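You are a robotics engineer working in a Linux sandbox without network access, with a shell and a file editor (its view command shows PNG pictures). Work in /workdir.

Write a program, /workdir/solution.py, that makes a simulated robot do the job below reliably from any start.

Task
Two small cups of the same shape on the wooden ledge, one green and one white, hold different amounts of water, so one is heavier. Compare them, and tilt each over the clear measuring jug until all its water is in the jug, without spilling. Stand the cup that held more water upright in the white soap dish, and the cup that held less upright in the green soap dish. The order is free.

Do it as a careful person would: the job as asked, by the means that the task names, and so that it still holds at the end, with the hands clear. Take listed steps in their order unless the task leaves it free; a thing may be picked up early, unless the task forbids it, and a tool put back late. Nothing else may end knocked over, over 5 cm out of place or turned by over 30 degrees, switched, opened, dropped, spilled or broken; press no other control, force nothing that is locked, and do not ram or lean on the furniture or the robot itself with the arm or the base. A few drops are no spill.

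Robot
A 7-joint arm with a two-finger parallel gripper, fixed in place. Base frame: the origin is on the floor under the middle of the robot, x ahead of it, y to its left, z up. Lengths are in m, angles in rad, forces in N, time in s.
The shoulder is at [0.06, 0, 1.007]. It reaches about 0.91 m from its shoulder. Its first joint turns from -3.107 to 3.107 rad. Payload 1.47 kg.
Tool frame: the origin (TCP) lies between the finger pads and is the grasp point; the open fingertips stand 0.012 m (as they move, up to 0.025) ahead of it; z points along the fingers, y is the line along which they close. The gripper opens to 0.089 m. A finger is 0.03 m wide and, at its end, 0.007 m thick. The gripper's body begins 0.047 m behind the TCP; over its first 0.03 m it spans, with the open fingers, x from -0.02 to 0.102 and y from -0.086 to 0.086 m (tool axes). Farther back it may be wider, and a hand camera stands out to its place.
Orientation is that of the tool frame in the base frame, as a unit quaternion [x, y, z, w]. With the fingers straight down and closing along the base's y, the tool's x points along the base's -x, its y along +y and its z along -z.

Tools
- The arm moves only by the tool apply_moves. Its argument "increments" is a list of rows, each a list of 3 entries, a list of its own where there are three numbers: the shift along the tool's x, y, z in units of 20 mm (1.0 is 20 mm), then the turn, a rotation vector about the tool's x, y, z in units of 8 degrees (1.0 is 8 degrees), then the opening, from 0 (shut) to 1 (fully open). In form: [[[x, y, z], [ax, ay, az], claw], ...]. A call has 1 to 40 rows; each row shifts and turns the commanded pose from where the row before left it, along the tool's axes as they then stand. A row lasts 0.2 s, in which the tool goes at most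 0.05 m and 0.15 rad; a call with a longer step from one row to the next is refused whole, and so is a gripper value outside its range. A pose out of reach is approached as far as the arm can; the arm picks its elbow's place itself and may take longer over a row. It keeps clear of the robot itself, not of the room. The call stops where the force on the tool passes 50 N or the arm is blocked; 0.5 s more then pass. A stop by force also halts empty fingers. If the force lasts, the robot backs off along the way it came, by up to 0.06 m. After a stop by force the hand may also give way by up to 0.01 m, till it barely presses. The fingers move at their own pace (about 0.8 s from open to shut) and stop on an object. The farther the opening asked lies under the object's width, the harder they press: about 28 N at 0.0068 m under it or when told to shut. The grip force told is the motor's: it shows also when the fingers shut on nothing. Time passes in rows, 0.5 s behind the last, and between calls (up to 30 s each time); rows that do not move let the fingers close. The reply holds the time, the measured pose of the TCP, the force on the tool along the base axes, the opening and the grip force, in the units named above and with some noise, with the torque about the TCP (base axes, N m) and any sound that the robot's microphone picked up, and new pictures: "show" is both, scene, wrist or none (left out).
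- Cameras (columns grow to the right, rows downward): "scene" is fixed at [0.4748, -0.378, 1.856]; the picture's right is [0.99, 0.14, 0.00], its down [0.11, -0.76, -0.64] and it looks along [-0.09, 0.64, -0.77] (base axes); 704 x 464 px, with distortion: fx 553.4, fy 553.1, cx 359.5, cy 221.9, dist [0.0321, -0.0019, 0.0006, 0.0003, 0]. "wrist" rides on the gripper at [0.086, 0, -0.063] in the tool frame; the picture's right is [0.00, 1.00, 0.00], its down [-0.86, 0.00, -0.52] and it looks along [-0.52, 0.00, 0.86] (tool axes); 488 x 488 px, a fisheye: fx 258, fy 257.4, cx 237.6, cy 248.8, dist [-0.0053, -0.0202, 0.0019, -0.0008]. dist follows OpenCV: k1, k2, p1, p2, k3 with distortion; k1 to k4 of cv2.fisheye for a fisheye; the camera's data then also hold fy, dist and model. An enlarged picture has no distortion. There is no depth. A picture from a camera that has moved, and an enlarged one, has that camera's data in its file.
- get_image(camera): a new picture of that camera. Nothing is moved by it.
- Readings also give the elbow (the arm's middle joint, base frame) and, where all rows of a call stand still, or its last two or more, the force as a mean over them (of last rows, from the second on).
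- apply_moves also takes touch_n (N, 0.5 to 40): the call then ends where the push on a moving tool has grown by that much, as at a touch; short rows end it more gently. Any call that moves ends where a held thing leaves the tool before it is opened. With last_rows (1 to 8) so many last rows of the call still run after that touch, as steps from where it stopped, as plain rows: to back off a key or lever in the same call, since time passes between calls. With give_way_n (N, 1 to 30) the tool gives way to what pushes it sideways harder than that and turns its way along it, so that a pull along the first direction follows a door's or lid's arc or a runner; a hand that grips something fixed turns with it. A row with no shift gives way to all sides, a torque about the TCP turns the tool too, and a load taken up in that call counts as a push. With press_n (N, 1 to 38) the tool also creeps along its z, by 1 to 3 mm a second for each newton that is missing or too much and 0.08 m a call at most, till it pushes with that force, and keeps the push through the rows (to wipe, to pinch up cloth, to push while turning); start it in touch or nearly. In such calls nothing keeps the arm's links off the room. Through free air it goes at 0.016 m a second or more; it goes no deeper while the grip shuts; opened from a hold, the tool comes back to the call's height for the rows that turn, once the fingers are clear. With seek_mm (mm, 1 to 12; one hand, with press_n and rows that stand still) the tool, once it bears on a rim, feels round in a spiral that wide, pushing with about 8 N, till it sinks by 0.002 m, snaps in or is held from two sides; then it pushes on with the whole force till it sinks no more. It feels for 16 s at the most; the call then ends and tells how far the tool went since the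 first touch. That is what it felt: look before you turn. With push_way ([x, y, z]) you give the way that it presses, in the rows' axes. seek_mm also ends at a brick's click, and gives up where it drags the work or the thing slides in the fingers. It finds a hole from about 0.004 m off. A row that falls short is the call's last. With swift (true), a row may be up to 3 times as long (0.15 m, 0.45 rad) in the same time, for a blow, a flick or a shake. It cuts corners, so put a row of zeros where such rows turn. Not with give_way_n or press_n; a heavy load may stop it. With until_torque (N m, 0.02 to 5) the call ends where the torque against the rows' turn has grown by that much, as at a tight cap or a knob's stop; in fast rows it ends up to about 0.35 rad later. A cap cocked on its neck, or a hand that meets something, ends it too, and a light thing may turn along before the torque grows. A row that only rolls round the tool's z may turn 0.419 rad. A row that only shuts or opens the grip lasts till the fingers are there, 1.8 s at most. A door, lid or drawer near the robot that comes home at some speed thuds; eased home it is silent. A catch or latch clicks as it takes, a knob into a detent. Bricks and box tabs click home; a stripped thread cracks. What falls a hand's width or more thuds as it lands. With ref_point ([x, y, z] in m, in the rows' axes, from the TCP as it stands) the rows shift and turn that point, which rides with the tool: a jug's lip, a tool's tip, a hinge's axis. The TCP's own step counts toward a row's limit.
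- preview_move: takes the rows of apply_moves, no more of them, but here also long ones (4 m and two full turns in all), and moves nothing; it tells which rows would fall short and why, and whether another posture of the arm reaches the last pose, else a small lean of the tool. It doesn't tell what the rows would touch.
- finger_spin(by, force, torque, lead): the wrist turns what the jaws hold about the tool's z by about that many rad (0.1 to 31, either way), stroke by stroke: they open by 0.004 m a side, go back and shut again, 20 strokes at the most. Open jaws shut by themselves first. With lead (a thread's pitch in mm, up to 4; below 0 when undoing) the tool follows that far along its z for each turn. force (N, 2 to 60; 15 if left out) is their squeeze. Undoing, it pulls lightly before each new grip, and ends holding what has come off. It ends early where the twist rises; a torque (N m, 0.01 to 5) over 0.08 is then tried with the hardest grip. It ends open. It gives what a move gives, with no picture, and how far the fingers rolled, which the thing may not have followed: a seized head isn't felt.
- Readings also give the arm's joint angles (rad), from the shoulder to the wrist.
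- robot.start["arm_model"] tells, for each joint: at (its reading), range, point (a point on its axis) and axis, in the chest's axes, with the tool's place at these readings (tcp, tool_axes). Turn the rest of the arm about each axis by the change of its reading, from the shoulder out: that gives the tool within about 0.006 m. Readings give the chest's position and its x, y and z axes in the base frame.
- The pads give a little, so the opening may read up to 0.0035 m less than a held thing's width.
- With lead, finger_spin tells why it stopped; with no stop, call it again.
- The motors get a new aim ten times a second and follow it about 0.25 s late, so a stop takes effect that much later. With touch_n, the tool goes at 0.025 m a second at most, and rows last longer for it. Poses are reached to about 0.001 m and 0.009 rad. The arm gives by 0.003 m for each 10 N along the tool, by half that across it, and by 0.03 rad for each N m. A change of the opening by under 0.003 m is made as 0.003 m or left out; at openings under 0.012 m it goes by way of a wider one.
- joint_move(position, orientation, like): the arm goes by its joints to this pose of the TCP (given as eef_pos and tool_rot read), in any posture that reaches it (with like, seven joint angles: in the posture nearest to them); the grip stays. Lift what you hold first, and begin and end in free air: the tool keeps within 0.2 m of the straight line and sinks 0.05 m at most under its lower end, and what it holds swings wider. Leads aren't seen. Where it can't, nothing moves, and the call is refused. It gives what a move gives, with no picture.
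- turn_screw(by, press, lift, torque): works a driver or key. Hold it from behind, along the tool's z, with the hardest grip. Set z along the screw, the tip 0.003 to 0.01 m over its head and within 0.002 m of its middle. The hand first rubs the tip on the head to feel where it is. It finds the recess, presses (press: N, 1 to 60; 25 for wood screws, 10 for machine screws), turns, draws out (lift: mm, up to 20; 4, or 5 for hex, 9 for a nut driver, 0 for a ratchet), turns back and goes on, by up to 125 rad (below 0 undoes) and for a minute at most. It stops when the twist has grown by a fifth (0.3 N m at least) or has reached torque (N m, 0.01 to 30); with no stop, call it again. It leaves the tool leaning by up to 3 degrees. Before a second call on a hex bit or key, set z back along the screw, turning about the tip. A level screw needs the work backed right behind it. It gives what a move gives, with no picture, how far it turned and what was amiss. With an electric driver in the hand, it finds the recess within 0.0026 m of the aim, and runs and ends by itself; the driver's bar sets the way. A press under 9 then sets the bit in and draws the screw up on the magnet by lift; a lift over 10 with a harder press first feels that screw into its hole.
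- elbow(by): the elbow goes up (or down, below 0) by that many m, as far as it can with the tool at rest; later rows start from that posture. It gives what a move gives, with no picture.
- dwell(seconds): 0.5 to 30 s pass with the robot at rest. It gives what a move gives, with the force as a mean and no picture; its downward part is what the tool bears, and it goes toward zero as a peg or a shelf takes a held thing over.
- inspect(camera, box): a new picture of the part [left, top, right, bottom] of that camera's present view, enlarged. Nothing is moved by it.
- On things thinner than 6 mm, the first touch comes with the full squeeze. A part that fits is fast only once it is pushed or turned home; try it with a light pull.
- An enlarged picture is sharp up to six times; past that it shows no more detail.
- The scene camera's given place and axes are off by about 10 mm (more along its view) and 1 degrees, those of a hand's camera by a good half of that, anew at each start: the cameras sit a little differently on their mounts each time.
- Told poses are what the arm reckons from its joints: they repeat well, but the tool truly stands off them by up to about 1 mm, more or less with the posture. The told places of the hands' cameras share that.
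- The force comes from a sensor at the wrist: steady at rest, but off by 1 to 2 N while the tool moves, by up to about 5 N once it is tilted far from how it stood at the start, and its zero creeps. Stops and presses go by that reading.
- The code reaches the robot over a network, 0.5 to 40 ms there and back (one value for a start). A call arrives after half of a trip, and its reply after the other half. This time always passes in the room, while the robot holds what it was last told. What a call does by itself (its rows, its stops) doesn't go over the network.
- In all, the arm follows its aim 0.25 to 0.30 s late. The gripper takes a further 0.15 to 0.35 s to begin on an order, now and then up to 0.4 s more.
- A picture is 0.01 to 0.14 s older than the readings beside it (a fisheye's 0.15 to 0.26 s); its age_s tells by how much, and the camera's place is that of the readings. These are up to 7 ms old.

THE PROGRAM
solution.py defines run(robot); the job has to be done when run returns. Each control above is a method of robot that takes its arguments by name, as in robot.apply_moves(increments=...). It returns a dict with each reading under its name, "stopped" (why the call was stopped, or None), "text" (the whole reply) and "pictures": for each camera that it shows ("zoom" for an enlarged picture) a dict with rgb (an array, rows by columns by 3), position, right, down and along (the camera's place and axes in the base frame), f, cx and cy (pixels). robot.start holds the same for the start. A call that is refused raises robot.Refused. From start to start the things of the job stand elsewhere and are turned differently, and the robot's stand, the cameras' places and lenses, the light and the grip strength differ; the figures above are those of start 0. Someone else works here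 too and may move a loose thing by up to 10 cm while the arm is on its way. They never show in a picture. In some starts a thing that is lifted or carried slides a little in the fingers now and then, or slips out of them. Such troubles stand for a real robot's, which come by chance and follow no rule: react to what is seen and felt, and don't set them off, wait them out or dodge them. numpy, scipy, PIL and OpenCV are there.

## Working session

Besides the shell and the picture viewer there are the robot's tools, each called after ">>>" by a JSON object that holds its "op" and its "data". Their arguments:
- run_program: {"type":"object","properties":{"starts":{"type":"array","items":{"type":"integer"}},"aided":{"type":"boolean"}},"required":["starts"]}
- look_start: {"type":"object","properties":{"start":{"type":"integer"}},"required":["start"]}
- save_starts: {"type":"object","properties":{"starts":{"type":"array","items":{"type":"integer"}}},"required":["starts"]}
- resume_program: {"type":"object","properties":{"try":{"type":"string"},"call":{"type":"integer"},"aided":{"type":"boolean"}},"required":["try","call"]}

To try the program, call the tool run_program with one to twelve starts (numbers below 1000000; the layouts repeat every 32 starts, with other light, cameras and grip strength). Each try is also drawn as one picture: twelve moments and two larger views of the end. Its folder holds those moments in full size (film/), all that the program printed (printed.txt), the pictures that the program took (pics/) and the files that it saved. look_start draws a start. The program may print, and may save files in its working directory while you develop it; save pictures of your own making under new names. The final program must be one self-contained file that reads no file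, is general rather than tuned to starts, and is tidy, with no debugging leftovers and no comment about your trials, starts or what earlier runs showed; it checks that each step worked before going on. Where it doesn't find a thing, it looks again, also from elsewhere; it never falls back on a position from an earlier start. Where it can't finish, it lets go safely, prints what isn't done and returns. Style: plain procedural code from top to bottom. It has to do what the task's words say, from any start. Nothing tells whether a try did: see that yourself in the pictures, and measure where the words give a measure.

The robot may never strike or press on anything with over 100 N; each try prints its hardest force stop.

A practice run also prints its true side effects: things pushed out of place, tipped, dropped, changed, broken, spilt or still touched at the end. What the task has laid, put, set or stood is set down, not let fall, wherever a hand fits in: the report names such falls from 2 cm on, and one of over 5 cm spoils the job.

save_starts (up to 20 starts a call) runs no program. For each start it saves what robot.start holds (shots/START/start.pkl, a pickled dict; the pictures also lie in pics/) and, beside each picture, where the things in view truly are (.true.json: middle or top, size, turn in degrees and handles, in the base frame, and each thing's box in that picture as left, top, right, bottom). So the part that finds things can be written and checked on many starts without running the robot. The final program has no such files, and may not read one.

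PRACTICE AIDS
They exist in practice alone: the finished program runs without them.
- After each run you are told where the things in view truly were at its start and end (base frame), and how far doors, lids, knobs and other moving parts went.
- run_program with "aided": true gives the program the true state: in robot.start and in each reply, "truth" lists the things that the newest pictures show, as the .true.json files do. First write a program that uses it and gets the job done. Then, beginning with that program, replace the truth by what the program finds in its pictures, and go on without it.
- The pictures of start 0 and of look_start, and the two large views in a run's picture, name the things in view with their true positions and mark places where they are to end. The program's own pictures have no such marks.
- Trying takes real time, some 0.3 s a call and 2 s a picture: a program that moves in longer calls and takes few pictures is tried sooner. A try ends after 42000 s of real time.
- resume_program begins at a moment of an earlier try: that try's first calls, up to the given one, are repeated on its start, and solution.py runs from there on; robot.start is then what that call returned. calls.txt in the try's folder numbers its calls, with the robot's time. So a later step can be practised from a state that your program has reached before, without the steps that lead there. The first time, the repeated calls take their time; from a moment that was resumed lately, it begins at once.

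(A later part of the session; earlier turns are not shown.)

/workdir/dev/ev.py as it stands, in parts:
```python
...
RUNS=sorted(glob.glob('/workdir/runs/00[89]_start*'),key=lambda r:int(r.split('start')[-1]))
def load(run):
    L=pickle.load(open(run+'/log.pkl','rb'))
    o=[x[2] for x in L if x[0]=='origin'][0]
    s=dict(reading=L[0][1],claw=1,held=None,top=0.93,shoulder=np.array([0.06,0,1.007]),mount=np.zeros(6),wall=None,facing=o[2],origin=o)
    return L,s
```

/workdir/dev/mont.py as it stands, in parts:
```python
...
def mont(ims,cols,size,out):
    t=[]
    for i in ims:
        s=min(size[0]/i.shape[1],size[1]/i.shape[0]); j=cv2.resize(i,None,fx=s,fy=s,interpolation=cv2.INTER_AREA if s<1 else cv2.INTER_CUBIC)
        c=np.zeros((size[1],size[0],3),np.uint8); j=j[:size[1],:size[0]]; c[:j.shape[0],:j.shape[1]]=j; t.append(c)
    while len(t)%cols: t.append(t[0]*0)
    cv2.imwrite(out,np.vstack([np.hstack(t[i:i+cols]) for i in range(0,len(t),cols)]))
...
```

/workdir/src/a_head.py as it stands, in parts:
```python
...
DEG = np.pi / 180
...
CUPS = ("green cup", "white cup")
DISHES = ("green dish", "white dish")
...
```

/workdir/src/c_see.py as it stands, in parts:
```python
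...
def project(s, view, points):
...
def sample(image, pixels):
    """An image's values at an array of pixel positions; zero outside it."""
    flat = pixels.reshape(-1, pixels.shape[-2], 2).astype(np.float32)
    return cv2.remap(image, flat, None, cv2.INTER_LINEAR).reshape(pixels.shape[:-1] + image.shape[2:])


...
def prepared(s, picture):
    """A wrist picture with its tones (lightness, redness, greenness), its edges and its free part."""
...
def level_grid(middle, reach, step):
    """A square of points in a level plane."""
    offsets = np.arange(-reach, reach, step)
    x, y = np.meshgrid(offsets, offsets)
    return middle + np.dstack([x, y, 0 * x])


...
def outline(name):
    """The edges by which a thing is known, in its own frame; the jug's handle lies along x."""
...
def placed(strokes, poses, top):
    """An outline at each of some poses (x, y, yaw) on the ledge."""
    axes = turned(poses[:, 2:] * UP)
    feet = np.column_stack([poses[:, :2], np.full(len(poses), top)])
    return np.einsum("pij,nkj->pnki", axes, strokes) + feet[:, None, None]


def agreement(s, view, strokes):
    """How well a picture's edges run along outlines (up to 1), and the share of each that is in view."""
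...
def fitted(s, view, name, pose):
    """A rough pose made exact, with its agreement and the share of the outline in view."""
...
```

```bash
cd /workdir && cat src/c_see.py dev/e6.py dev/ev.py dev/t1.py dev/mont.py
```

```text
# ---------------------------------------------------------------- pictures

def camera_pose(view, mount):
    """The camera's place and axes, corrected by how it sits on its mount (shift, turn)."""
    axes = np.column_stack([view["right"], view["down"], view["along"]])
    return view["position"] + axes @ mount[:3], axes @ turned(mount[3:])


def project(s, view, points):
    place, axes = camera_pose(view, s["mount"])
    seen = ((points - place) @ axes).astype(np.float32)
    if view.get("model") == "fisheye":
        off = np.hypot(seen[..., 0], seen[..., 1]) + 1e-9
        angle = np.minimum(np.arctan2(off, seen[..., 2]), 1.45)
        scale = angle * np.polyval([*view["dist"][::-1], 1], angle ** 2) / off
    else:
        scale = 1 / np.maximum(seen[..., 2], 1e-3)
    return seen[..., :2] * scale[..., None] * [view["f"], view.get("fy", view["f"])] + [view["cx"], view["cy"]]


def sample(image, pixels):
    """An image's values at an array of pixel positions; zero outside it."""
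    flat = pixels.reshape(-1, pixels.shape[-2], 2).astype(np.float32)
    return cv2.remap(image, flat, None, cv2.INTER_LINEAR).reshape(pixels.shape[:-1] + image.shape[2:])


def edge_field(tones):
    """Cosine and sine of twice the gradient's direction, times a strength that levels off at 1."""
    gx, gy = (cv2.Scharr(tones, -1, dx, 1 - dx) / 32 for dx in (1, 0))
    size = np.sqrt(np.sum(gx * gx + gy * gy, axis=2, keepdims=True))
    doubled = np.dstack([np.sum(gx * gx - gy * gy, axis=2), np.sum(2 * gx * gy, axis=2)])
    return doubled / (size * (size + 0.04) + 1e-9)


def prepared(s, picture):
    """A wrist picture with its tones (lightness, redness, greenness), its edges and its free part."""
    view = dict(picture)
    rgb = cv2.GaussianBlur(picture["rgb"].astype(np.float32), (0, 0), 0.8 * np.sqrt(picture["f"] / 258))
    free = np.ones(rgb.shape[:2], np.float32)
    if view.get("model") == "fisheye":
        rows, columns = np.indices(free.shape)
        free[np.hypot(columns - view["cx"], rows - view["cy"]) > 1.03 * view["f"]] = 0
    place, axes = tool_pose(s)
    balls = [ball for ball in hand_balls(s["reading"]["opening"]) if ball[0] < 0.05 and ball[2] > -0.08]
    if s["held"] is not None:
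        balls.append((s["held"][0], 0, s["held"][1], CUP_R))
    for *middle, radius in balls:
        middle = place + axes @ middle
        size = view["f"] * np.arcsin(radius / np.linalg.norm(middle - view["position"]))
        cv2.circle(free, np.round(project(s, view, middle)).astype(int).tolist(), int(size) + 3, 0, -1)
    red, green, blue = np.moveaxis(np.log(rgb + 10), 2, 0)
    tones = np.dstack([(red + green + blue) / 3, 2 * (red - blue), 2 * (2 * green - red - blue)])
    view.update(tones=tones, free=free, edges=np.dstack([edge_field(tones) * free[..., None], free]))
    return view


def look(s):
    """A wrist picture, taken once the arm has come to rest."""
    s["reading"] = s["robot"].apply_moves(increments=[[[0, 0, 0], [0, 0, 0], s["claw"]]], show="wrist")
    return prepared(s, s["reading"]["pictures"]["wrist"])


def level_grid(middle, reach, step):
    """A square of points in a level plane."""
    offsets = np.arange(-reach, reach, step)
    x, y = np.meshgrid(offsets, offsets)
    return middle + np.dstack([x, y, 0 * x])


# ---------------------------------------------------------------- outlines

def ring(radius, height, count=48):
    """A level ring as short strokes, each a pair of points."""
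    angles = (np.arange(count)[:, None] + [-0.05, 0.05]) * 2 * np.pi / count
    radii = radius(angles) if callable(radius) else radius
    return np.dstack([radii * np.cos(angles), radii * np.sin(angles), height + 0 * angles])


def jug_rim(angles):
    return JUG_R + (JUG_SPOUT - JUG_R) * np.exp(-(wrapped(angles - np.pi) / (20 * DEG)) ** 2)


def dish_rim(angles):
    return ((2 * np.cos(angles) / DISH_L) ** 10 + (2 * np.sin(angles) / DISH_W) ** 10) ** -0.1


def outline(name):
    """The edges by which a thing is known, in its own frame; the jug's handle lies along x."""
    if name in CUPS:
        return ring(CUP_R, CUP_H - 0.001)
    if name in DISHES:
        return ring(dish_rim, DISH_H - 0.001, 72)
    handle = [[(x, y, JUG_H - 0.013), (x + 0.001, y, JUG_H - 0.013)]
              for x in np.linspace(JUG_R + 0.005, JUG_HANDLE - 0.012, 6) for y in (-0.011, 0.011)]
    return np.vstack([ring(jug_rim, JUG_H, 72), ring(JUG_FOOT_R, 0.003), handle])


def placed(strokes, poses, top):
    """An outline at each of some poses (x, y, yaw) on the ledge."""
    axes = turned(poses[:, 2:] * UP)
    feet = np.column_stack([poses[:, :2], np.full(len(poses), top)])
    return np.einsum("pij,nkj->pnki", axes, strokes) + feet[:, None, None]


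def agreement(s, view, strokes):
    """How well a picture's edges run along outlines (up to 1), and the share of each that is in view."""
    ends = project(s, view, strokes)
    way = ends[..., 1, :] - ends[..., 0, :]
    angle = 2 * np.arctan2(way[..., 1], way[..., 0])
    edges = sample(view["edges"], ends.mean(axis=-2))
    shown = edges[..., 2].mean(axis=-1)
    fit = -(edges[..., 0] * np.cos(angle) + edges[..., 1] * np.sin(angle)).mean(axis=-1)
    return fit / np.maximum(shown, 0.05), shown


def climb(rate, start, steps):
    """The best rated parameters near a start, found on ever finer grids."""
    ranges = [np.arange(-2, 3) * step if step else [0.0] for step in steps]
    offsets = np.stack(np.meshgrid(*ranges), axis=-1).reshape(-1, len(steps))
    for scale in (1, 0.4, 0.15):
        tried = start + scale * offsets
        start = tried[np.argmax(rate(tried))]
    return start


def rough_matches(s, view, name, middle, reach):
    """The poses at which a thing's outline best fits the picture, as seen from straight above."""
    strokes, step = outline(name), 0.002
    half = int(np.abs(strokes[..., :2]).max() * 1.2 / step) + 2
    grid = level_grid(np.array([*middle[:2], s["top"]]), reach + half * step, step)
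    layers = {}
    for height in np.unique(strokes[:, 0, 2]):
        pixels = project(s, view, grid + height * UP)
        tones = cv2.GaussianBlur(sample(view["tones"], pixels), (0, 0), 0.6)
        layers[height] = edge_field(tones) * cv2.erode(sample(view["free"], pixels), None)[..., None]
    yaws = np.arange(0, 1 if name in CUPS else 180 if name in DISHES else 360, 7.5 if name in DISHES else 20) * DEG
    fits = np.zeros((len(yaws), len(grid) - 2 * half, len(grid) - 2 * half), np.float32)
    for fit, yaw in zip(fits, yaws):
        for height, field in layers.items():
            part = strokes[strokes[:, 0, 2] == height] @ turned(yaw * UP).T
            way = part[:, 1] - part[:, 0]
            angle = 2 * np.arctan2(way[:, 1], way[:, 0])
            column, row = np.round(part[:, 0, :2] / step).astype(int).T + half
            template = np.zeros((2 * half + 1, 2 * half + 1, 2), np.float32)
            template[row, column] = -np.column_stack([np.cos(angle), np.sin(angle)])
            fit += cv2.matchTemplate(field, template, cv2.TM_CCORR)
    grid, best = grid[half:-half, half:-half], fits.max(axis=0)
    if s["wall"] is not None:
        best[np.abs(s["wall"] - 0.12 - grid @ heading(s["facing"])) > 0.11] = 0
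    peaks = np.argwhere((best == ndimage.maximum_filter(best, 15)) & (best > 0.15 * len(strokes)))
    peaks = sorted(map(tuple, peaks), key=lambda peak: -best[peak])[:5]
    return [np.array([*grid[peak][:2], yaws[np.argmax(fits[:, peak[0], peak[1]])]]) for peak in peaks]


def fitted(s, view, name, pose):
    """A rough pose made exact, with its agreement and the share of the outline in view."""
    strokes = outline(name)
    pose = climb(lambda poses: agreement(s, view, placed(strokes, poses, s["top"]))[0],
                 pose, (0.0012, 0.0012, 0 if name in CUPS else 4 * DEG))
    fit, shown = agreement(s, view, placed(strokes, pose[None], s["top"]))
    return pose, fit[0], shown[0]


import pickle
LOG=[]
def truth(s,r):
    T=r.get('truth',[])
    for kind,key in (('cup','candle cup'),('dish','soap dish'),('jug','measuring jug')):
        for t in T:
            if t['name']!=key: continue
            y=t['yaw']*DEG; v=np.array([*t['centre'][:2],y])
            if kind=='jug': v[:2]-=0.0145*heading(y)[:2]
            if kind=='cup' and s['held'] is not None and np.linalg.norm(np.array(t['centre'])-tool_pose(s)[0])<0.06:
                p,R=tool_pose(s); print('    inhand',(R.T@(t['centre']-p)).round(4),t['tilt']); s['things'][s['cup']]=v; continue
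            nm=min([n for n in THINGS if n.endswith(kind)],key=lambda n:np.linalg.norm(s['things'][n][:2]-v[:2]))
            if np.linalg.norm(s['things'][nm][:2]-v[:2])>0.004: print('    MOVED',nm,s['things'][nm].round(3),v.round(3),t['centre'],t['tilt'],s['reading']['time'])
            s['things'][nm]=v
def snap(s,tag):
    s['reading']=s['robot'].apply_moves(increments=[[[0,0,0],[0,0,0],s['claw']]],show='wrist')
    r=s['reading']; print(tag,r['time'],r['joint angles'],r['opening'],r['contact_force'])
    truth(s,r); LOG.append((tag,r,dict(s['things']),s['held'])); pickle.dump(LOG,open('log.pkl','wb'))
_f=follow
def follow(s,path,**o):
    ok=_f(s,path,**o)
    if not ok: print('  SHORT',s['reading']['time'],(tool_pose(s)[0]-path[-1][0]).round(4),(s['reading']['stopped'] or '')[:110],s['reading']['opening'])
    return ok
_u=unwind
def unwind(s):
    r=s['reading']; _u(s)
    if s['reading'] is not r: print('  UNWIND',r['joint angles'],r['elbow'],'->',s['reading']['joint angles'],s['reading']['elbow'])
def run(robot):
    import sys,traceback; sys.stdout=open("out.txt","w",buffering=1)
    try: run2(robot)
    except Exception: traceback.print_exc(file=sys.stdout); print('CRASH',file=sys.stderr)
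def run2(robot):
    st=robot.start
    s=dict(robot=robot,reading=st,claw=OPEN,held=None,top=0.93,shoulder=np.array(st['chest position'])+st['arm_model']['point'][0])
    T=st['truth']; c=[t['centre'] for t in T if t['name']=='candle cup']; d=[t['centre'] for t in T if t['name']=='soap dish']; j=[t['centre'] for t in T if 'jug' in t['name']]
    s['things']=dict(zip(THINGS,map(np.array,(c[0],c[1],d[1],d[0],j[0])))); truth(s,st); LOG.append(('start',st,dict(s['things']),None))
    f=s['facing']=45*DEG*np.sign(j[0][1]); n=heading(f);u=np.cross(UP,n)
    p,R=tool_pose(s); b=bearing(s,p); p1=np.array([*(s['shoulder']+0.35*heading(b))[:2],p[2]])
    mid=((p+p1)/2,R@turned([0,0,-st['joint angles'][6]/2]))
    follow(s,straight((p,R),mid,0.02,False)+straight(mid,(p1,tool_axes(b,65*DEG)),0.02,False)); snap(s,'first')
    us=[foot(s,k)@u for k in THINGS]; nm=np.mean([foot(s,k)@n for k in THINGS]); um=np.mean(us)
    order=(1,0,-1) if tool_pose(s)[0]@u>um else (-1,0,1)
    for k in order:
        go(s,n*(nm-0.09)+u*(um+0.15*k)+UP*(0.93+SURVEY_H),tool_axes(f+k*40*DEG,(50 if k else 75)*DEG)); unwind(s); snap(s,'survey')
    can=[t['centre'] for _,r,_,_ in LOG for t in r['truth'] if 'can' in t['name'].split()]
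    fl=[t['centre'] for _,r,_,_ in LOG for t in r['truth'] if 'flannel' in t['name']]
    o=np.array(can[0])-n*0.574-u*0.264 if can else np.array(fl[0])-n*0.5056+u*0.568
    print('origin',o@n,o@u); LOG.append(('origin',{},(o@n,o@u,f),None))
    s['wall']=o@n+0.612
    s['tall']=np.array([(*(o+n*a+u*b)[:2],r,0.29) for a,b,r in ((0.574,0.264,0.03),(0.457,0.278,0.056),(0.479,0.295,0.056))])
    for cup,dish in zip(CUPS,DISHES[::-1] if int(o@u*1000+j[0][0]*1000)%2 else DISHES):
        s['cup']=cup
        for attempt in range(3):
            P=foot(s,cup); yaw=freest_yaw(s,P+GRASP_H*UP,PITCH,0.077,cup); A=tool_axes(yaw,PITCH)
            print('PICK',cup,round((yaw-f)/DEG),gaps(s,[(P+UP*h,A) for h in np.linspace(GRASP_H,CARRY_H,8)],0.077,cup).round(3))
            if gaps(s,[(P+UP*h,A) for h in np.linspace(GRASP_H,CARRY_H,8)],0.077,cup).min()<-0.002: print('TIGHT'); return
            go(s,P+CARRY_H*UP,A); unwind(s); snap(s,'overcup')
            if np.linalg.norm(P-foot(s,cup))>0.004: continue
            go(s,P+HOVER_H*UP,A); snap(s,'hover')
            if np.linalg.norm(P-foot(s,cup))>0.004: rise(s,CARRY_H); continue
            r=robot.inspect(camera='wrist',box=[160,255,316,411]); LOG.append(('zoom',r,cup,None))
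            go(s,P+GRASP_H*UP,A,0.005,touch_n=5); snap(s,'at')
            if np.linalg.norm(P-foot(s,cup))>0.004: rise(s,CARRY_H); continue
            break
        set_claw(s,SHUT); h=CUP_H-GRASP_H; s['held']=np.array([h*np.cos(PITCH),-h*np.sin(PITCH),PITCH])
        rise(s,CARRY_H,0.01); snap(s,'lifted')
        if s['reading']['opening']<0.05: print('LOST'); snap(s,'lost'); return
        for attempt in range(2):
            plan=freest_pour(s,cup); J=foot(s,'clear jug'); tl=np.linspace(0,108,19)*DEG
            poses=pouring_poses(s,plan,tl); print('POUR',round((plan[0]-f)/DEG),round(plan[1]/DEG),plan[2],gaps(s,poses,0.06,cup).round(3))
            go(s,poses[0][0]-0.05*heading(plan[0]+plan[1])+0.015*UP,poses[0][1],0.012); snap(s,'standoff')
            go(s,*poses[0],0.01); snap(s,'overjug')
            if np.linalg.norm(J-foot(s,'clear jug'))<0.004: break
        if s['reading']['opening']<0.05: print('LOST'); snap(s,'lost'); return
        follow(s,poses+[poses[-1]]*12); snap(s,'tilted')
        follow(s,poses[::-1]); snap(s,'back')
        for attempt in range(3):
            P=foot(s,dish); yaw=freest_yaw(s,P+GRASP_H*UP,PITCH,0.071,cup); A=tool_axes(yaw,PITCH)
            print('PUT',dish,round((yaw-f)/DEG),gaps(s,[(P+UP*h,A) for h in np.linspace(GRASP_H,CARRY_H,8)],0.071,cup).round(3))
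            go(s,P+CARRY_H*UP,A); unwind(s); snap(s,'overdish')
            if np.linalg.norm(P-foot(s,dish))>0.004: continue
            go(s,P+0.085*UP,A); snap(s,'lowdish')
            if np.linalg.norm(P-foot(s,dish))>0.004: rise(s,CARRY_H); continue
            break
        if s['reading']['opening']<0.05: print('LOST'); snap(s,'lost'); return
        go(s,P+(GRASP_H-0.004)*UP,A,0.003,touch_n=3)
        set_claw(s,LOOSE); s['held']=None; s['things'][cup]=s['things'][dish].copy()
        rise(s,CARRY_H); snap(s,'placed'); s['claw']=OPEN
import pickle,glob,time,sys,os
for f in sorted(glob.glob('/workdir/src/[a-d]_*.py')): exec(open(f).read())
np.set_printoptions(precision=3,suppress=True,linewidth=220)
RUNS=sorted(glob.glob('/workdir/runs/00[89]_start*'),key=lambda r:int(r.split('start')[-1]))
def load(run):
    L=pickle.load(open(run+'/log.pkl','rb'))
    o=[x[2] for x in L if x[0]=='origin'][0]
    s=dict(reading=L[0][1],claw=1,held=None,top=0.93,shoulder=np.array([0.06,0,1.007]),mount=np.zeros(6),wall=None,facing=o[2],origin=o)
    return L,s
exec(open('ev.py').read())
from collections import defaultdict
st=defaultdict(list); M={}
for run in RUNS:
    L,s=load(run); obs=[]; t0=time.time(); nv=0
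    for tag,r,th,held in L:
        if tag not in('start','first','survey','overcup','standoff','placed'): continue
        s['reading']=r;s['held']=held; v=prepared(s,r['pictures']['wrist']); nv+=1
        for kind in (CUPS,DISHES,('clear jug',)):
            c=[fitted(s,v,kind[0],p) for p in rough_matches(s,v,kind[0],th['clear jug'],0.4)]
            for nm in kind:
                hit=[x for x in c if np.linalg.norm(x[0][:2]-th[nm][:2])<0.028]
                sh=agreement(s,v,placed(outline(nm),th[nm][None],0.93))[1][0]
                d=np.linalg.norm(v['position'][:2]-th[nm][:2])/(v['position'][2]-0.93)
                if sh>0.7 and d<0.9:
                    st[tag,nm].append(max([x[1] for x in hit]) if hit else 0)
                    if hit and nm!='clear jug' and hit[0][1]>0.4 and tag!='placed' and not (nm in CUPS and min(np.linalg.norm(th[nm][:2]-th[k][:2]) for k in DISHES)<0.03) and not (held is not None and nm in CUPS):
                        h=0.93+outline(nm)[0,0,2]; pl,ax=camera_pose(v,s['mount']); ray=(np.array([*hit[0][0][:2],h])-pl)@ax
                        obs.append((v,ray/np.linalg.norm(ray),np.array([*th[nm][:2],h])))
            st[tag,'false '+kind[0].split()[1]].append(max([x[1] for x in c if x[2]>0.6 and min(np.linalg.norm(x[0][:2]-th[nm][:2]) for nm in kind)>0.028]+[0]))
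    def res(m):
        o=[]
        for v,ray,P in obs:
            pl,ax=camera_pose(v,m); q=(P-pl)@ax; o.append((q/np.linalg.norm(q)-ray)*258)
        return np.concatenate(o)
    f=optimize.least_squares(res,np.zeros(6),loss='soft_l1',f_scale=0.5); M[run]=f.x
    print(run[-7:],len(obs),f.x[:3]*1000,f.x[3:]/DEG,np.sqrt(np.mean(f.fun**2)).round(2),round((time.time()-t0)/nv,2))
pickle.dump(M,open('mounts.pkl','wb'))
for k in sorted(st): print(k,len(st[k]),np.percentile(st[k],[0,10,50,90,100]).round(2))
import cv2,numpy as np,sys
def mont(ims,cols,size,out):
    t=[]
    for i in ims:
        s=min(size[0]/i.shape[1],size[1]/i.shape[0]); j=cv2.resize(i,None,fx=s,fy=s,interpolation=cv2.INTER_AREA if s<1 else cv2.INTER_CUBIC)
        c=np.zeros((size[1],size[0],3),np.uint8); j=j[:size[1],:size[0]]; c[:j.shape[0],:j.shape[1]]=j; t.append(c)
    while len(t)%cols: t.append(t[0]*0)
    cv2.imwrite(out,np.vstack([np.hstack(t[i:i+cols]) for i in range(0,len(t),cols)]))
if __name__=='__main__':
    mont([cv2.imread(f) for f in sys.argv[5:]],int(sys.argv[2]),(int(sys.argv[3]),int(sys.argv[4])),sys.argv[1])
```

View /workdir/start0/pics/000_scene.png

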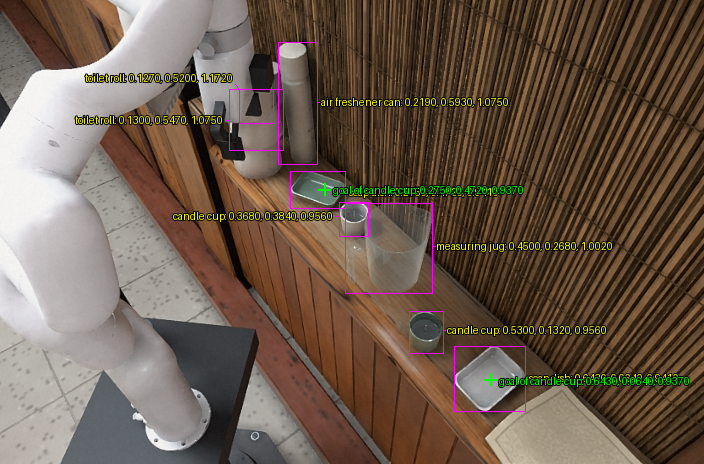

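```bash
cd /workdir/dev && cat > v1.py <<'E'
exec(open('ev.py').read()); from mont import mont
ims=[]
for run in RUNS[:12:3]:
    L,s=load(run); print(run,[x[0] for x in L])
    for tag,r,th,held in L:
        if tag in('start','first','survey'): ims.append(r['pictures']['wrist']['rgb'][...,::-1])
mont(ims,5,(380,380),'/tmp/m.png')
E
python3 v1.py
```

```text
/workdir/runs/009_start1 ['start', 'first', 'survey', 'survey', 'survey', 'origin', 'overcup', 'hover', 'zoom', 'at', 'lifted', 'standoff', 'overjug', 'tilted', 'back', 'overdish', 'lowdish', 'placed', 'overcup', 'hover', 'zoom', 'at', 'lifted', 'standoff', 'overjug', 'tilted', 'back', 'overdish', 'lowdish', 'placed']
/workdir/runs/009_start4 ['start', 'first', 'survey', 'survey', 'survey', 'origin', 'overcup', 'hover', 'zoom', 'at', 'lifted', 'standoff', 'overjug', 'tilted', 'back', 'overdish', 'lowdish', 'placed', 'overcup', 'hover', 'zoom', 'at', 'lifted', 'standoff', 'overjug', 'tilted', 'back', 'overdish', 'lowdish', 'placed']
/workdir/runs/009_start7 ['start', 'first', 'survey', 'survey', 'survey', 'origin', 'overcup', 'hover', 'zoom', 'at', 'lifted', 'standoff', 'overjug', 'tilted', 'back', 'overdish', 'lowdish', 'placed', 'overcup', 'hover', 'zoom', 'at', 'lifted', 'standoff', 'overjug', 'tilted', 'back', 'overdish', 'lowdish', 'placed']
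/workdir/runs/009_start12 ['start', 'first', 'survey', 'survey', 'survey', 'origin', 'overcup', 'hover', 'zoom', 'at', 'lifted', 'standoff', 'overjug', 'tilted', 'back', 'overdish', 'lowdish', 'placed', 'overcup', 'hover', 'zoom', 'at', 'lifted', 'standoff', 'overjug', 'tilted', 'back', 'overdish', 'lowdish', 'placed']
```

View /tmp/m.png

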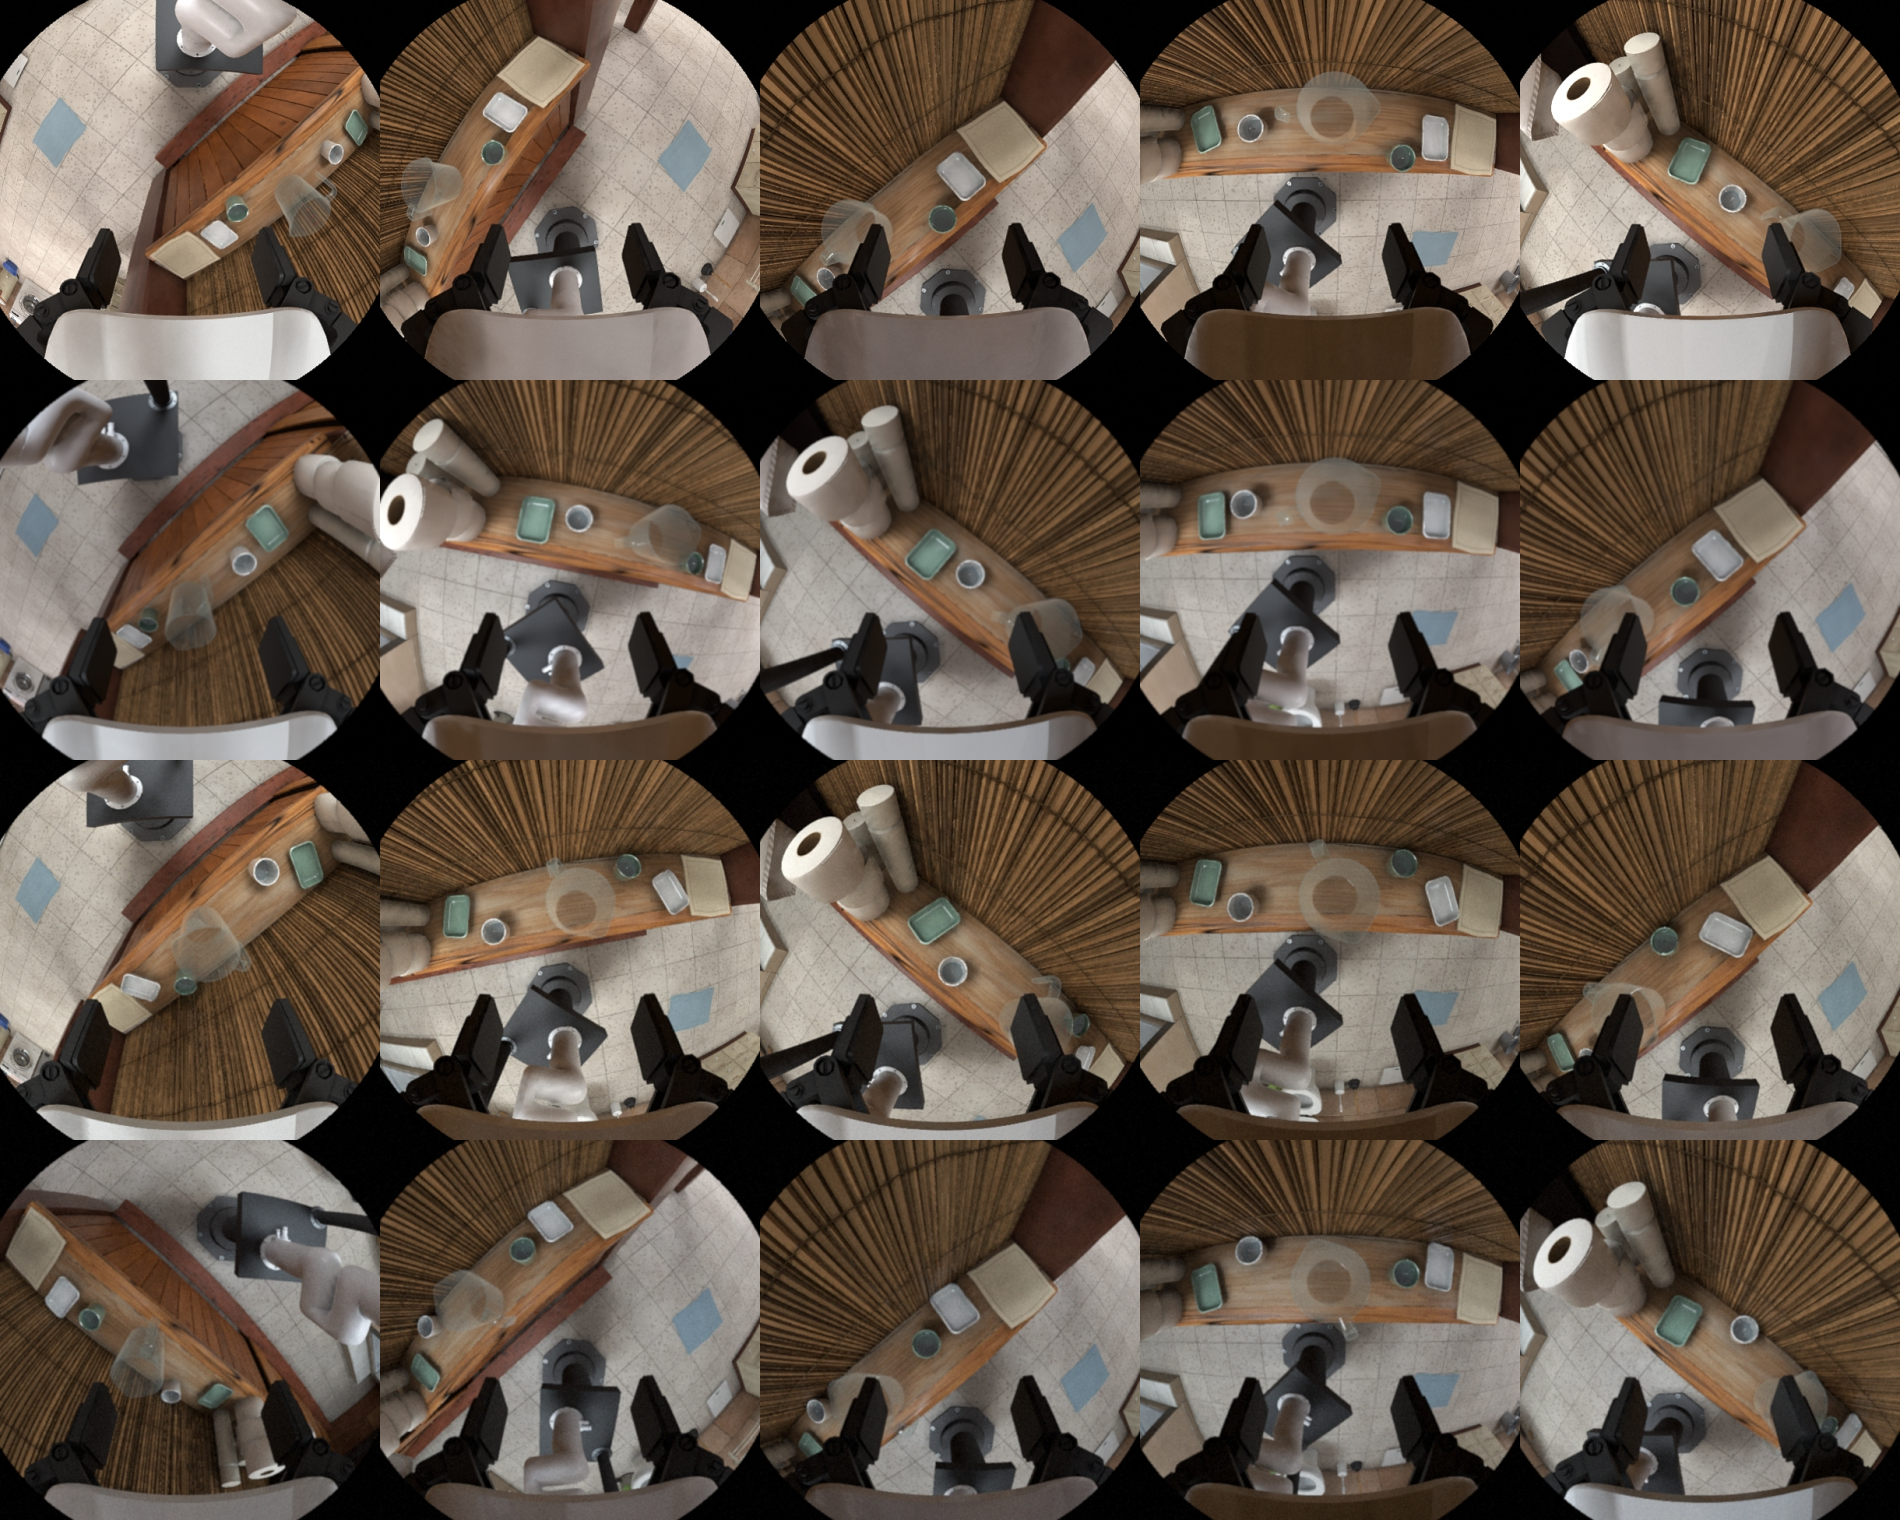

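```bash
cd /workdir/dev && cat > t2.py <<'E'
exec(open('ev.py').read()); from mont import mont
M=pickle.load(open('mounts.pkl','rb'))
ims=[]
for run in RUNS:
    L,s=load(run); V=[]
    for tag,r,th,held in L[:5]:
        s['reading']=r; V.append(prepared(s,r['pictures']['wrist']))
    hs=np.arange(0.6,1.2,0.005); sc=[]
    out=[]
    for v in V[:2]:
        g=v['tones'][...,2]; 
        out.append(np.median(g[v['free']>0]))
    for h in hs:
        grid=level_grid(np.array([*s['shoulder'][:2],h]),0.9,0.006)
        a,b=[sample(((v['tones'][...,2]>0.3)*v['free']).astype(np.float32),project(s,v,grid)) for v in V[:2]]
        sc.append((a*b).sum()/np.sqrt((a*a).sum()*(b*b).sum()+1))
    # tones of things
    s['mount']=M[run]; T={}
    for nm in CUPS+DISHES:
        T[nm]=[]
        for v in V[1:]:
            st=placed(outline(nm)*[0.93,0.93,1],th[nm][None],0.93)
            if agreement(s,v,st)[1][0]>0.9: T[nm].append(np.median(sample(v['tones'],project(s,v,st[:,:,0]))[0],axis=0))
        T[nm]=np.mean(T[nm],axis=0).round(2)
    print(run[-7:],hs[np.argmax(sc)].round(3),max(sc).round(2),np.round(out,2),*T.values())
    ims+= [cv2.applyColorMap(np.clip(v['tones'][...,2]*200+100,0,255).astype(np.uint8),cv2.COLORMAP_JET) for v in V[:2]]
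mont(ims,6,(300,300),'/tmp/m.png')
E
python3 t2.py
```

```text
_start1 0.97 0.4 [0.01 0.01] [4.74 0.17 0.31] [5.2  0.17 0.01] [4.67 0.11 0.4 ] [5.14 0.13 0.  ]
_start2 0.915 0.55 [-0.04 -0.03] [4.58 0.26 0.29] [ 5.05  0.29 -0.05] [4.62 0.18 0.36] [ 5.    0.22 -0.05]
_start3 0.89 0.34 [0.02 0.02] [4.38 0.22 0.29] [4.97 0.23 0.01] [4.82 0.08 0.39] [ 5.01  0.19 -0.  ]
_start4 0.95 0.87 [-0.    0.02] [4.59 0.1  0.27] [ 5.12  0.04 -0.01] [ 4.82 -0.06  0.38] [ 5.02  0.05 -0.02]
_start5 0.96 0.7 [-0.01 -0.  ] [4.43 0.07 0.28] [ 4.86  0.05 -0.02] [ 4.78 -0.05  0.35] [ 5.02  0.06 -0.04]
_start6 0.885 0.59 [0.04 0.05] [4.52 0.16 0.32] [4.93 0.17 0.03] [4.7  0.07 0.43] [4.97 0.15 0.01]
_start7 0.7 0.35 [0.08 0.09] [4.42 0.13 0.33] [5.13 0.18 0.03] [4.67 0.01 0.45] [5.06 0.1  0.03]
_start8 0.95 0.34 [0.04 0.04] [4.53 0.31 0.34] [4.86 0.28 0.02] [4.7  0.22 0.43] [4.91 0.31 0.01]
_start9 0.955 0.4 [0.06 0.08] [4.42 0.34 0.33] [5.1  0.28 0.03] [4.86 0.17 0.44] [4.93 0.27 0.02]
start12 0.97 0.4 [0.03 0.03] [ 4.56 -0.    0.33] [4.8  0.02 0.01] [4.53 0.01 0.39] [ 4.93 -0.   -0.  ]
start15 0.92 0.81 [-0.07 -0.05] [4.46 0.06 0.25] [ 5.02  0.07 -0.05] [ 4.86 -0.06  0.33] [ 5.06  0.06 -0.07]
```

View /tmp/m.png

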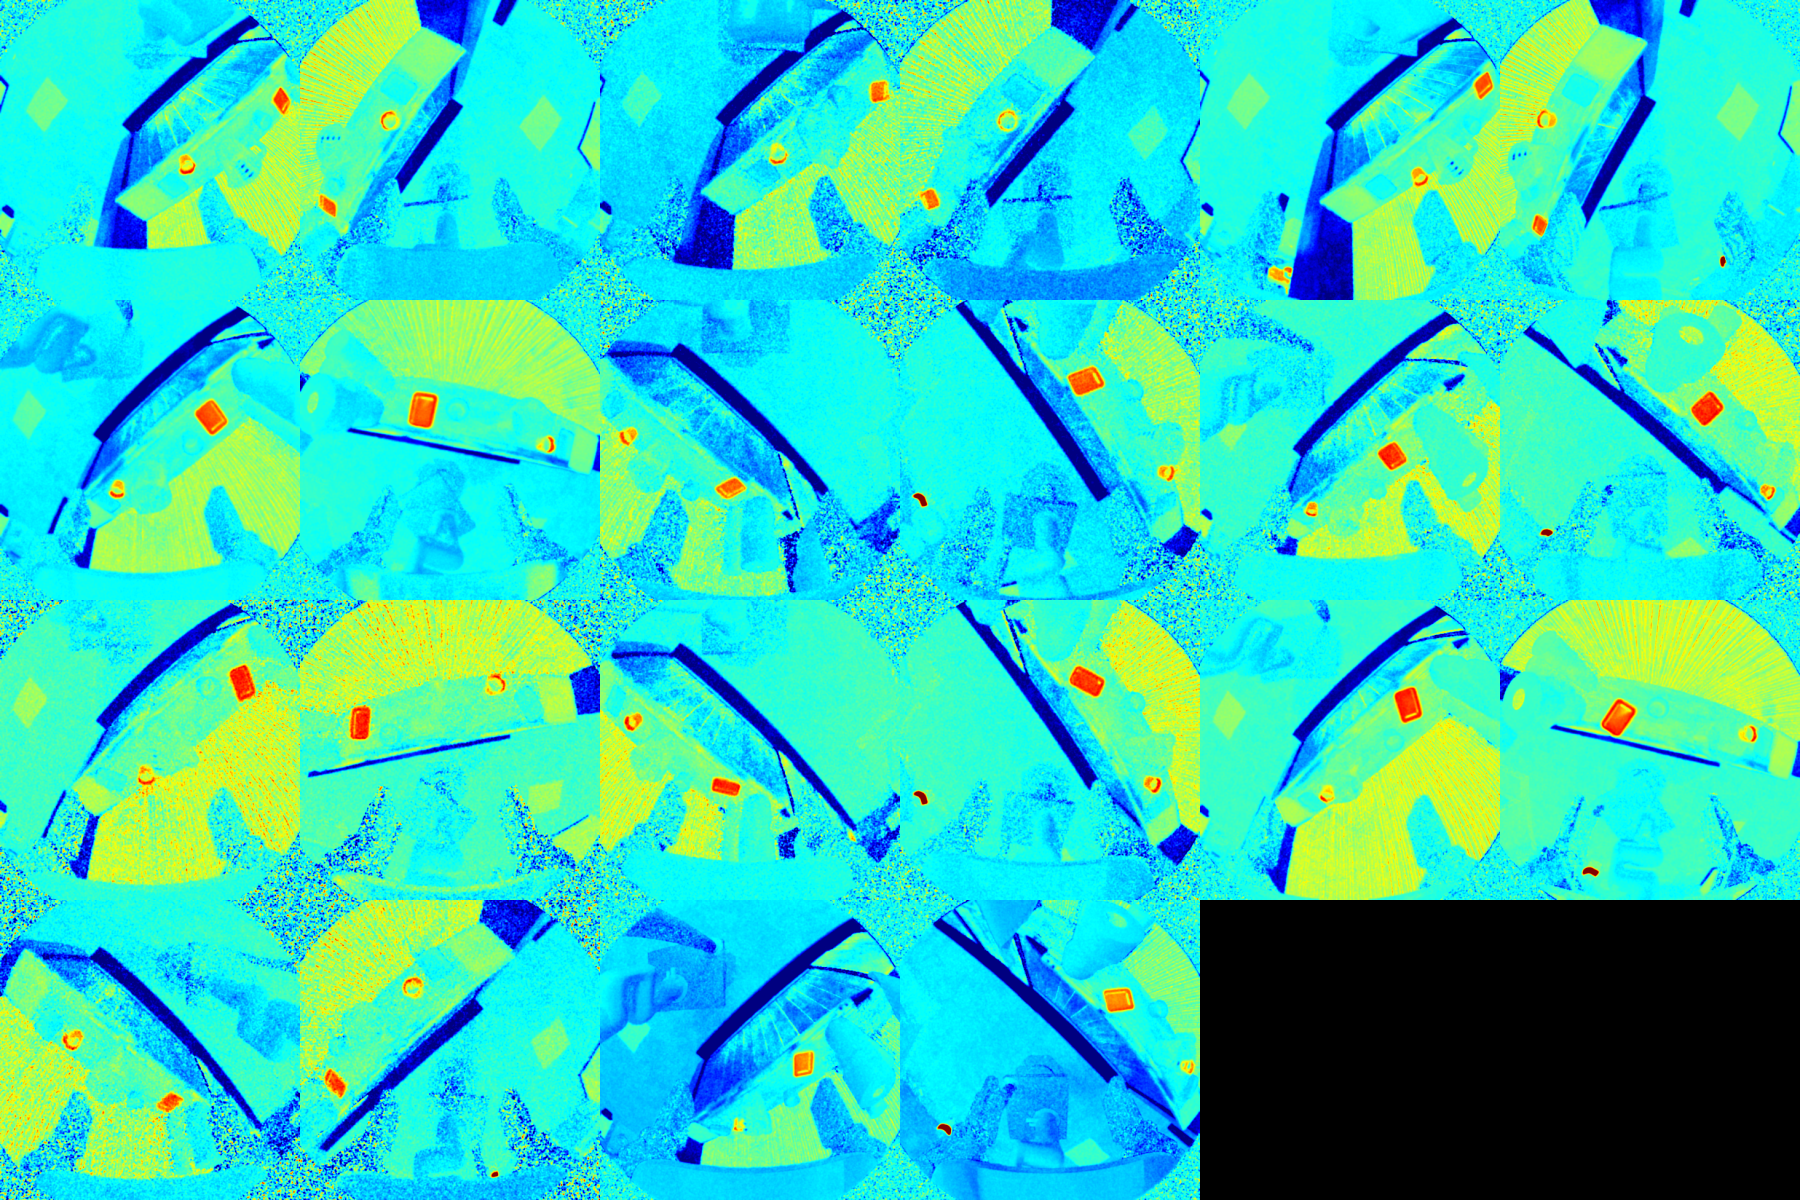

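```bash
cd /workdir/dev && cat > t3.py <<'E'
exec(open('ev.py').read()); from mont import mont
M=pickle.load(open('mounts.pkl','rb'))
D={}
for run in RUNS:
    L,s=load(run); obs=[]
    for i,(tag,r,th,held) in enumerate(L):
        if tag not in('start','first','survey','overcup','hover'): continue
        s['reading']=r; v=prepared(s,r['pictures']['wrist'])
        for nm in CUPS+DISHES:
            if nm in CUPS and min(np.linalg.norm(th[nm][:2]-th[k][:2]) for k in DISHES)<0.03: continue
            s['mount']=M[run]
            p,fit,sh=fitted(s,v,nm,th[nm]); p,fit,sh=fitted(s,v,nm,p)
            if fit>0.5 and sh>0.8:
                h=outline(nm)[0,0,2]
                obs.append((tag,{k:v[k] for k in v if k not in('rgb','tones','free','edges')},nm,project(s,v,np.array([*p[:2],0.93+h])),h,fit,th[nm]))
    D[run]=obs
pickle.dump(D,open('obs.pkl','wb'))
E
python3 t3.py; cat > t4.py <<'E'
exec(open('ev.py').read())
M=pickle.load(open('mounts.pkl','rb')); D=pickle.load(open('obs.pkl','rb'))
N=CUPS+DISHES
for sig in (0.05,0.002):
  for run,obs in D.items():
    s={}; use=[o for o in obs if o[0] in('start','first','survey')]
    x0=np.concatenate([np.zeros(6),[0.93],*[[o[6][:2] for o in obs if o[2]==n][0] for n in N]])
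    def res(x):
        s['mount']=x[:6]; P=x[7:].reshape(4,2)
        return np.concatenate([(project(s,v,np.array([*P[N.index(nm)],x[6]+h]))-px)/0.5 for tag,v,nm,px,h,fit,_ in use]+[x[:3]/[0.005,0.005,0.01],x[3:6]/(0.6*DEG),[(x[6]-0.93)/sig]])
    f=optimize.least_squares(lambda d:res(x0+(d-1)*0.01),np.ones(15),loss='soft_l1',diff_step=1e-2); x=x0+(f.x-1)*0.01
    s['mount']=x[:6]; e=[]
    for tag,v,nm,px,h,fit,t in obs:
        if tag=='hover' and nm in CUPS and np.linalg.norm(v['position'][:2]-t[:2])<0.05:
            g=optimize.least_squares(lambda d:project(s,v,np.array([*(t[:2]+(d-1)*0.01),x[6]+h]))-px,np.ones(2),diff_step=1e-2); e.append(np.linalg.norm(g.x-1)*10)
    print(run[-7:],len(use),(x[:3]*1000).round(1),(M[run][:3]*1000).round(1),'top',round((x[6]-0.93)*1000,1),'xy',np.linalg.norm((x-x0)[7:].reshape(4,2),axis=1).round(4)*1000,'rms',(np.sqrt(np.mean(f.fun[:-7]**2))*0.5).round(2),'hover',np.round(e,1))
E
python3 t4.py
```

```text
_start1 16 [ -1.1   1.9 -16.6] [ -1.2  -0.8 -19.1] top -2.8 xy [1.3 0.5 0.8 1.4] rms 0.25 hover [1.  2.3]
_start2 15 [-2.4  4.7  6.4] [-0.8 10.5  7.4] top -3.7 xy [2.9 2.9 3.9 2.8] rms 0.3 hover [1.6 1.3]
_start3 14 [-1.9  1.  17.1] [-0.4  3.7 17.2] top -1.5 xy [1.5 0.6 1.3 1.9] rms 0.31 hover [2.  1.1]
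_start4 16 [-0.5 -1.5 -0.3] [-1.1 -0.4 -0.4] top -2.3 xy [1.7 1.3 1.5 0.7] rms 0.32 hover [0.4 2. ]
_start5 16 [-1.7 -0.  11.1] [-3.1  3.8 13.9] top 1.8 xy [0.7 1.  0.4 2. ] rms 0.4 hover [1.6 1.3]
_start6 17 [ 1.5  1.9 -5.9] [ 0.2 -0.9 -7.6] top -1.5 xy [1.  0.3 1.1 1.5] rms 0.54 hover [2.2 2.6]
_start7 17 [-0.1  0.3  8.3] [-1.6  2.5  7.6] top -3.1 xy [2.8 0.6 0.8 1.1] rms 0.32 hover [1.2 1.9]
_start8 16 [ 6.8  1.7 -5.6] [ 5.6 -1.  -7.8] top 0.9 xy [2.2 3.4 2.7 2.8] rms 0.47 hover [0.5 4. ]
_start9 18 [ 0.5 -2.7 11.5] [ 1.  -3.7 10.7] top 0.4 xy [1.5 1.1 0.1 1.4] rms 0.42 hover [1.7 1.9]
start12 17 [ 0.9 -4.4  3. ] [-4.3 -5.4  1.9] top -5.1 xy [4.7 2.9 0.8 4.2] rms 0.45 hover [3.3 3.7]
start15 17 [-4.8  7.4  2.7] [-6.8  3.3  1.3] top 0.5 xy [3.3 3.2 2.6 3.4] rms 0.2 hover [3.7 3.5]
_start1 16 [ -0.8   2.8 -17.2] [ -1.2  -0.8 -19.1] top -0.9 xy [0.6 0.4 0.5 0.9] rms 0.26 hover [0.4 1.7]
_start2 15 [-2.1  6.   5.7] [-0.8 10.5  7.4] top -0.9 xy [1.9 2.  2.3 1.6] rms 0.31 hover [1.3 0.7]
_start3 14 [-1.6  1.4 16.7] [-0.4  3.7 17.2] top -0.4 xy [1.3 0.9 1.4 1.5] rms 0.31 hover [2.2 1.4]
_start4 16 [-0.8 -1.  -0.7] [-1.1 -0.4 -0.4] top -0.9 xy [1.4 1.5 1.6 0.5] rms 0.33 hover [0.1 2. ]
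_start5 16 [-1.5 -0.5 11.5] [-3.1  3.8 13.9] top 0.5 xy [1.3 0.7 0.7 1.4] rms 0.41 hover [1.4 1.2]
_start6 17 [ 1.2  2.2 -6.3] [ 0.2 -0.9 -7.6] top -0.6 xy [1.3 0.6 1.5 1.8] rms 0.54 hover [2.3 2.6]
_start7 17 [-0.5  1.   7.6] [-1.6  2.5  7.6] top -0.9 xy [1.7 1.1 0.4 0.6] rms 0.33 hover [1.5 2.2]
_start8 16 [ 6.8  1.4 -5.4] [ 5.6 -1.  -7.8] top 0.2 xy [2.  3.1 2.4 2.6] rms 0.47 hover [0.5 3.9]
_start9 18 [ 0.5 -2.8 11.6] [ 1.  -3.7 10.7] top 0.1 xy [1.3 1.  0.2 1.3] rms 0.42 hover [1.6 1.8]
start12 17 [ 1.4 -2.5  1.9] [-4.3 -5.4  1.9] top -1.2 xy [3.8 2.3 1.7 2.6] rms 0.46 hover [3.6 3.9]
start15 17 [-4.7  7.4  2.8] [-6.8  3.3  1.3] top 0.3 xy [3.2 3.1 2.5 3.3] rms 0.21 hover [3.6 3.4]
```

```bash
cd /workdir/dev && sed -i "s/in('start','first','survey')\]/in('start','first','survey','overcup','hover')]/; s/for sig in (0.05,0.002)/for sig in (0.003,)/" t4.py && python3 t4.py; cat > v2.py <<'E'
exec(open('ev.py').read()); from mont import mont
ims=[]
for run in RUNS:
    L,s=load(run)
    for tag,r,th,held in L:
        if tag in('zoom',): ims.append(r['pictures']['zoom']['rgb'][...,::-1])
print(ims[0].shape)
mont(ims,6,(320,320),'/tmp/m.png')
E
python3 v2.py
```

```text
_start1 25 [ -0.9   3.1 -17.2] [ -1.2  -0.8 -19.1] top -0.0 xy [0.2 1.2 1.  1.4] rms 0.31 hover [0.2 1.5]
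_start2 22 [-3.  6.  6.] [-0.8 10.5  7.4] top -0.4 xy [1.  1.5 1.5 1.4] rms 0.43 hover [0.7 1.3]
_start3 23 [-2.4 -0.6 17.3] [-0.4  3.7 17.2] top -2.4 xy [1.8 0.5 0.9 2.5] rms 0.38 hover [1.9 0.5]
_start4 24 [-2.  -1.5 -0.5] [-1.1 -0.4 -0.4] top -1.0 xy [0.7 1.  1.6 0.7] rms 0.6 hover [0.8 1.2]
_start5 21 [-2.3 -0.5 11.9] [-3.1  3.8 13.9] top 1.6 xy [0.6 0.4 0.4 2.4] rms 0.53 hover [0.9 0.5]
_start6 23 [-0.9  0.7 -5.8] [ 0.2 -0.9 -7.6] top -2.2 xy [0.4 0.5 0.7 0.7] rms 0.57 hover [0.3 0.6]
_start7 24 [-0.2 -0.6  7.6] [-1.6  2.5  7.6] top -0.5 xy [0.8 1.5 1.2 1.1] rms 0.36 hover [0.8 1.6]
_start8 24 [ 4.5  1.7 -5.7] [ 5.6 -1.  -7.8] top 0.2 xy [1.3 2.2 1.8 1.7] rms 0.49 hover [1.3 2.4]
_start9 26 [-0.2 -5.1 12.3] [ 1.  -3.7 10.7] top -2.0 xy [0.2 0.6 1.5 0.7] rms 0.41 hover [0.2 0.9]
start12 22 [ 0.3 -1.7  2.4] [-4.3 -5.4  1.9] top -0.6 xy [3.  3.  2.5 2. ] rms 0.49 hover [2.9 3.1]
start15 22 [-5.5  5.8  2.6] [-6.8  3.3  1.3] top -0.7 xy [2.3 2.2 1.5 2.6] rms 0.26 hover [2.4 2.3]
(488, 488, 3)
```

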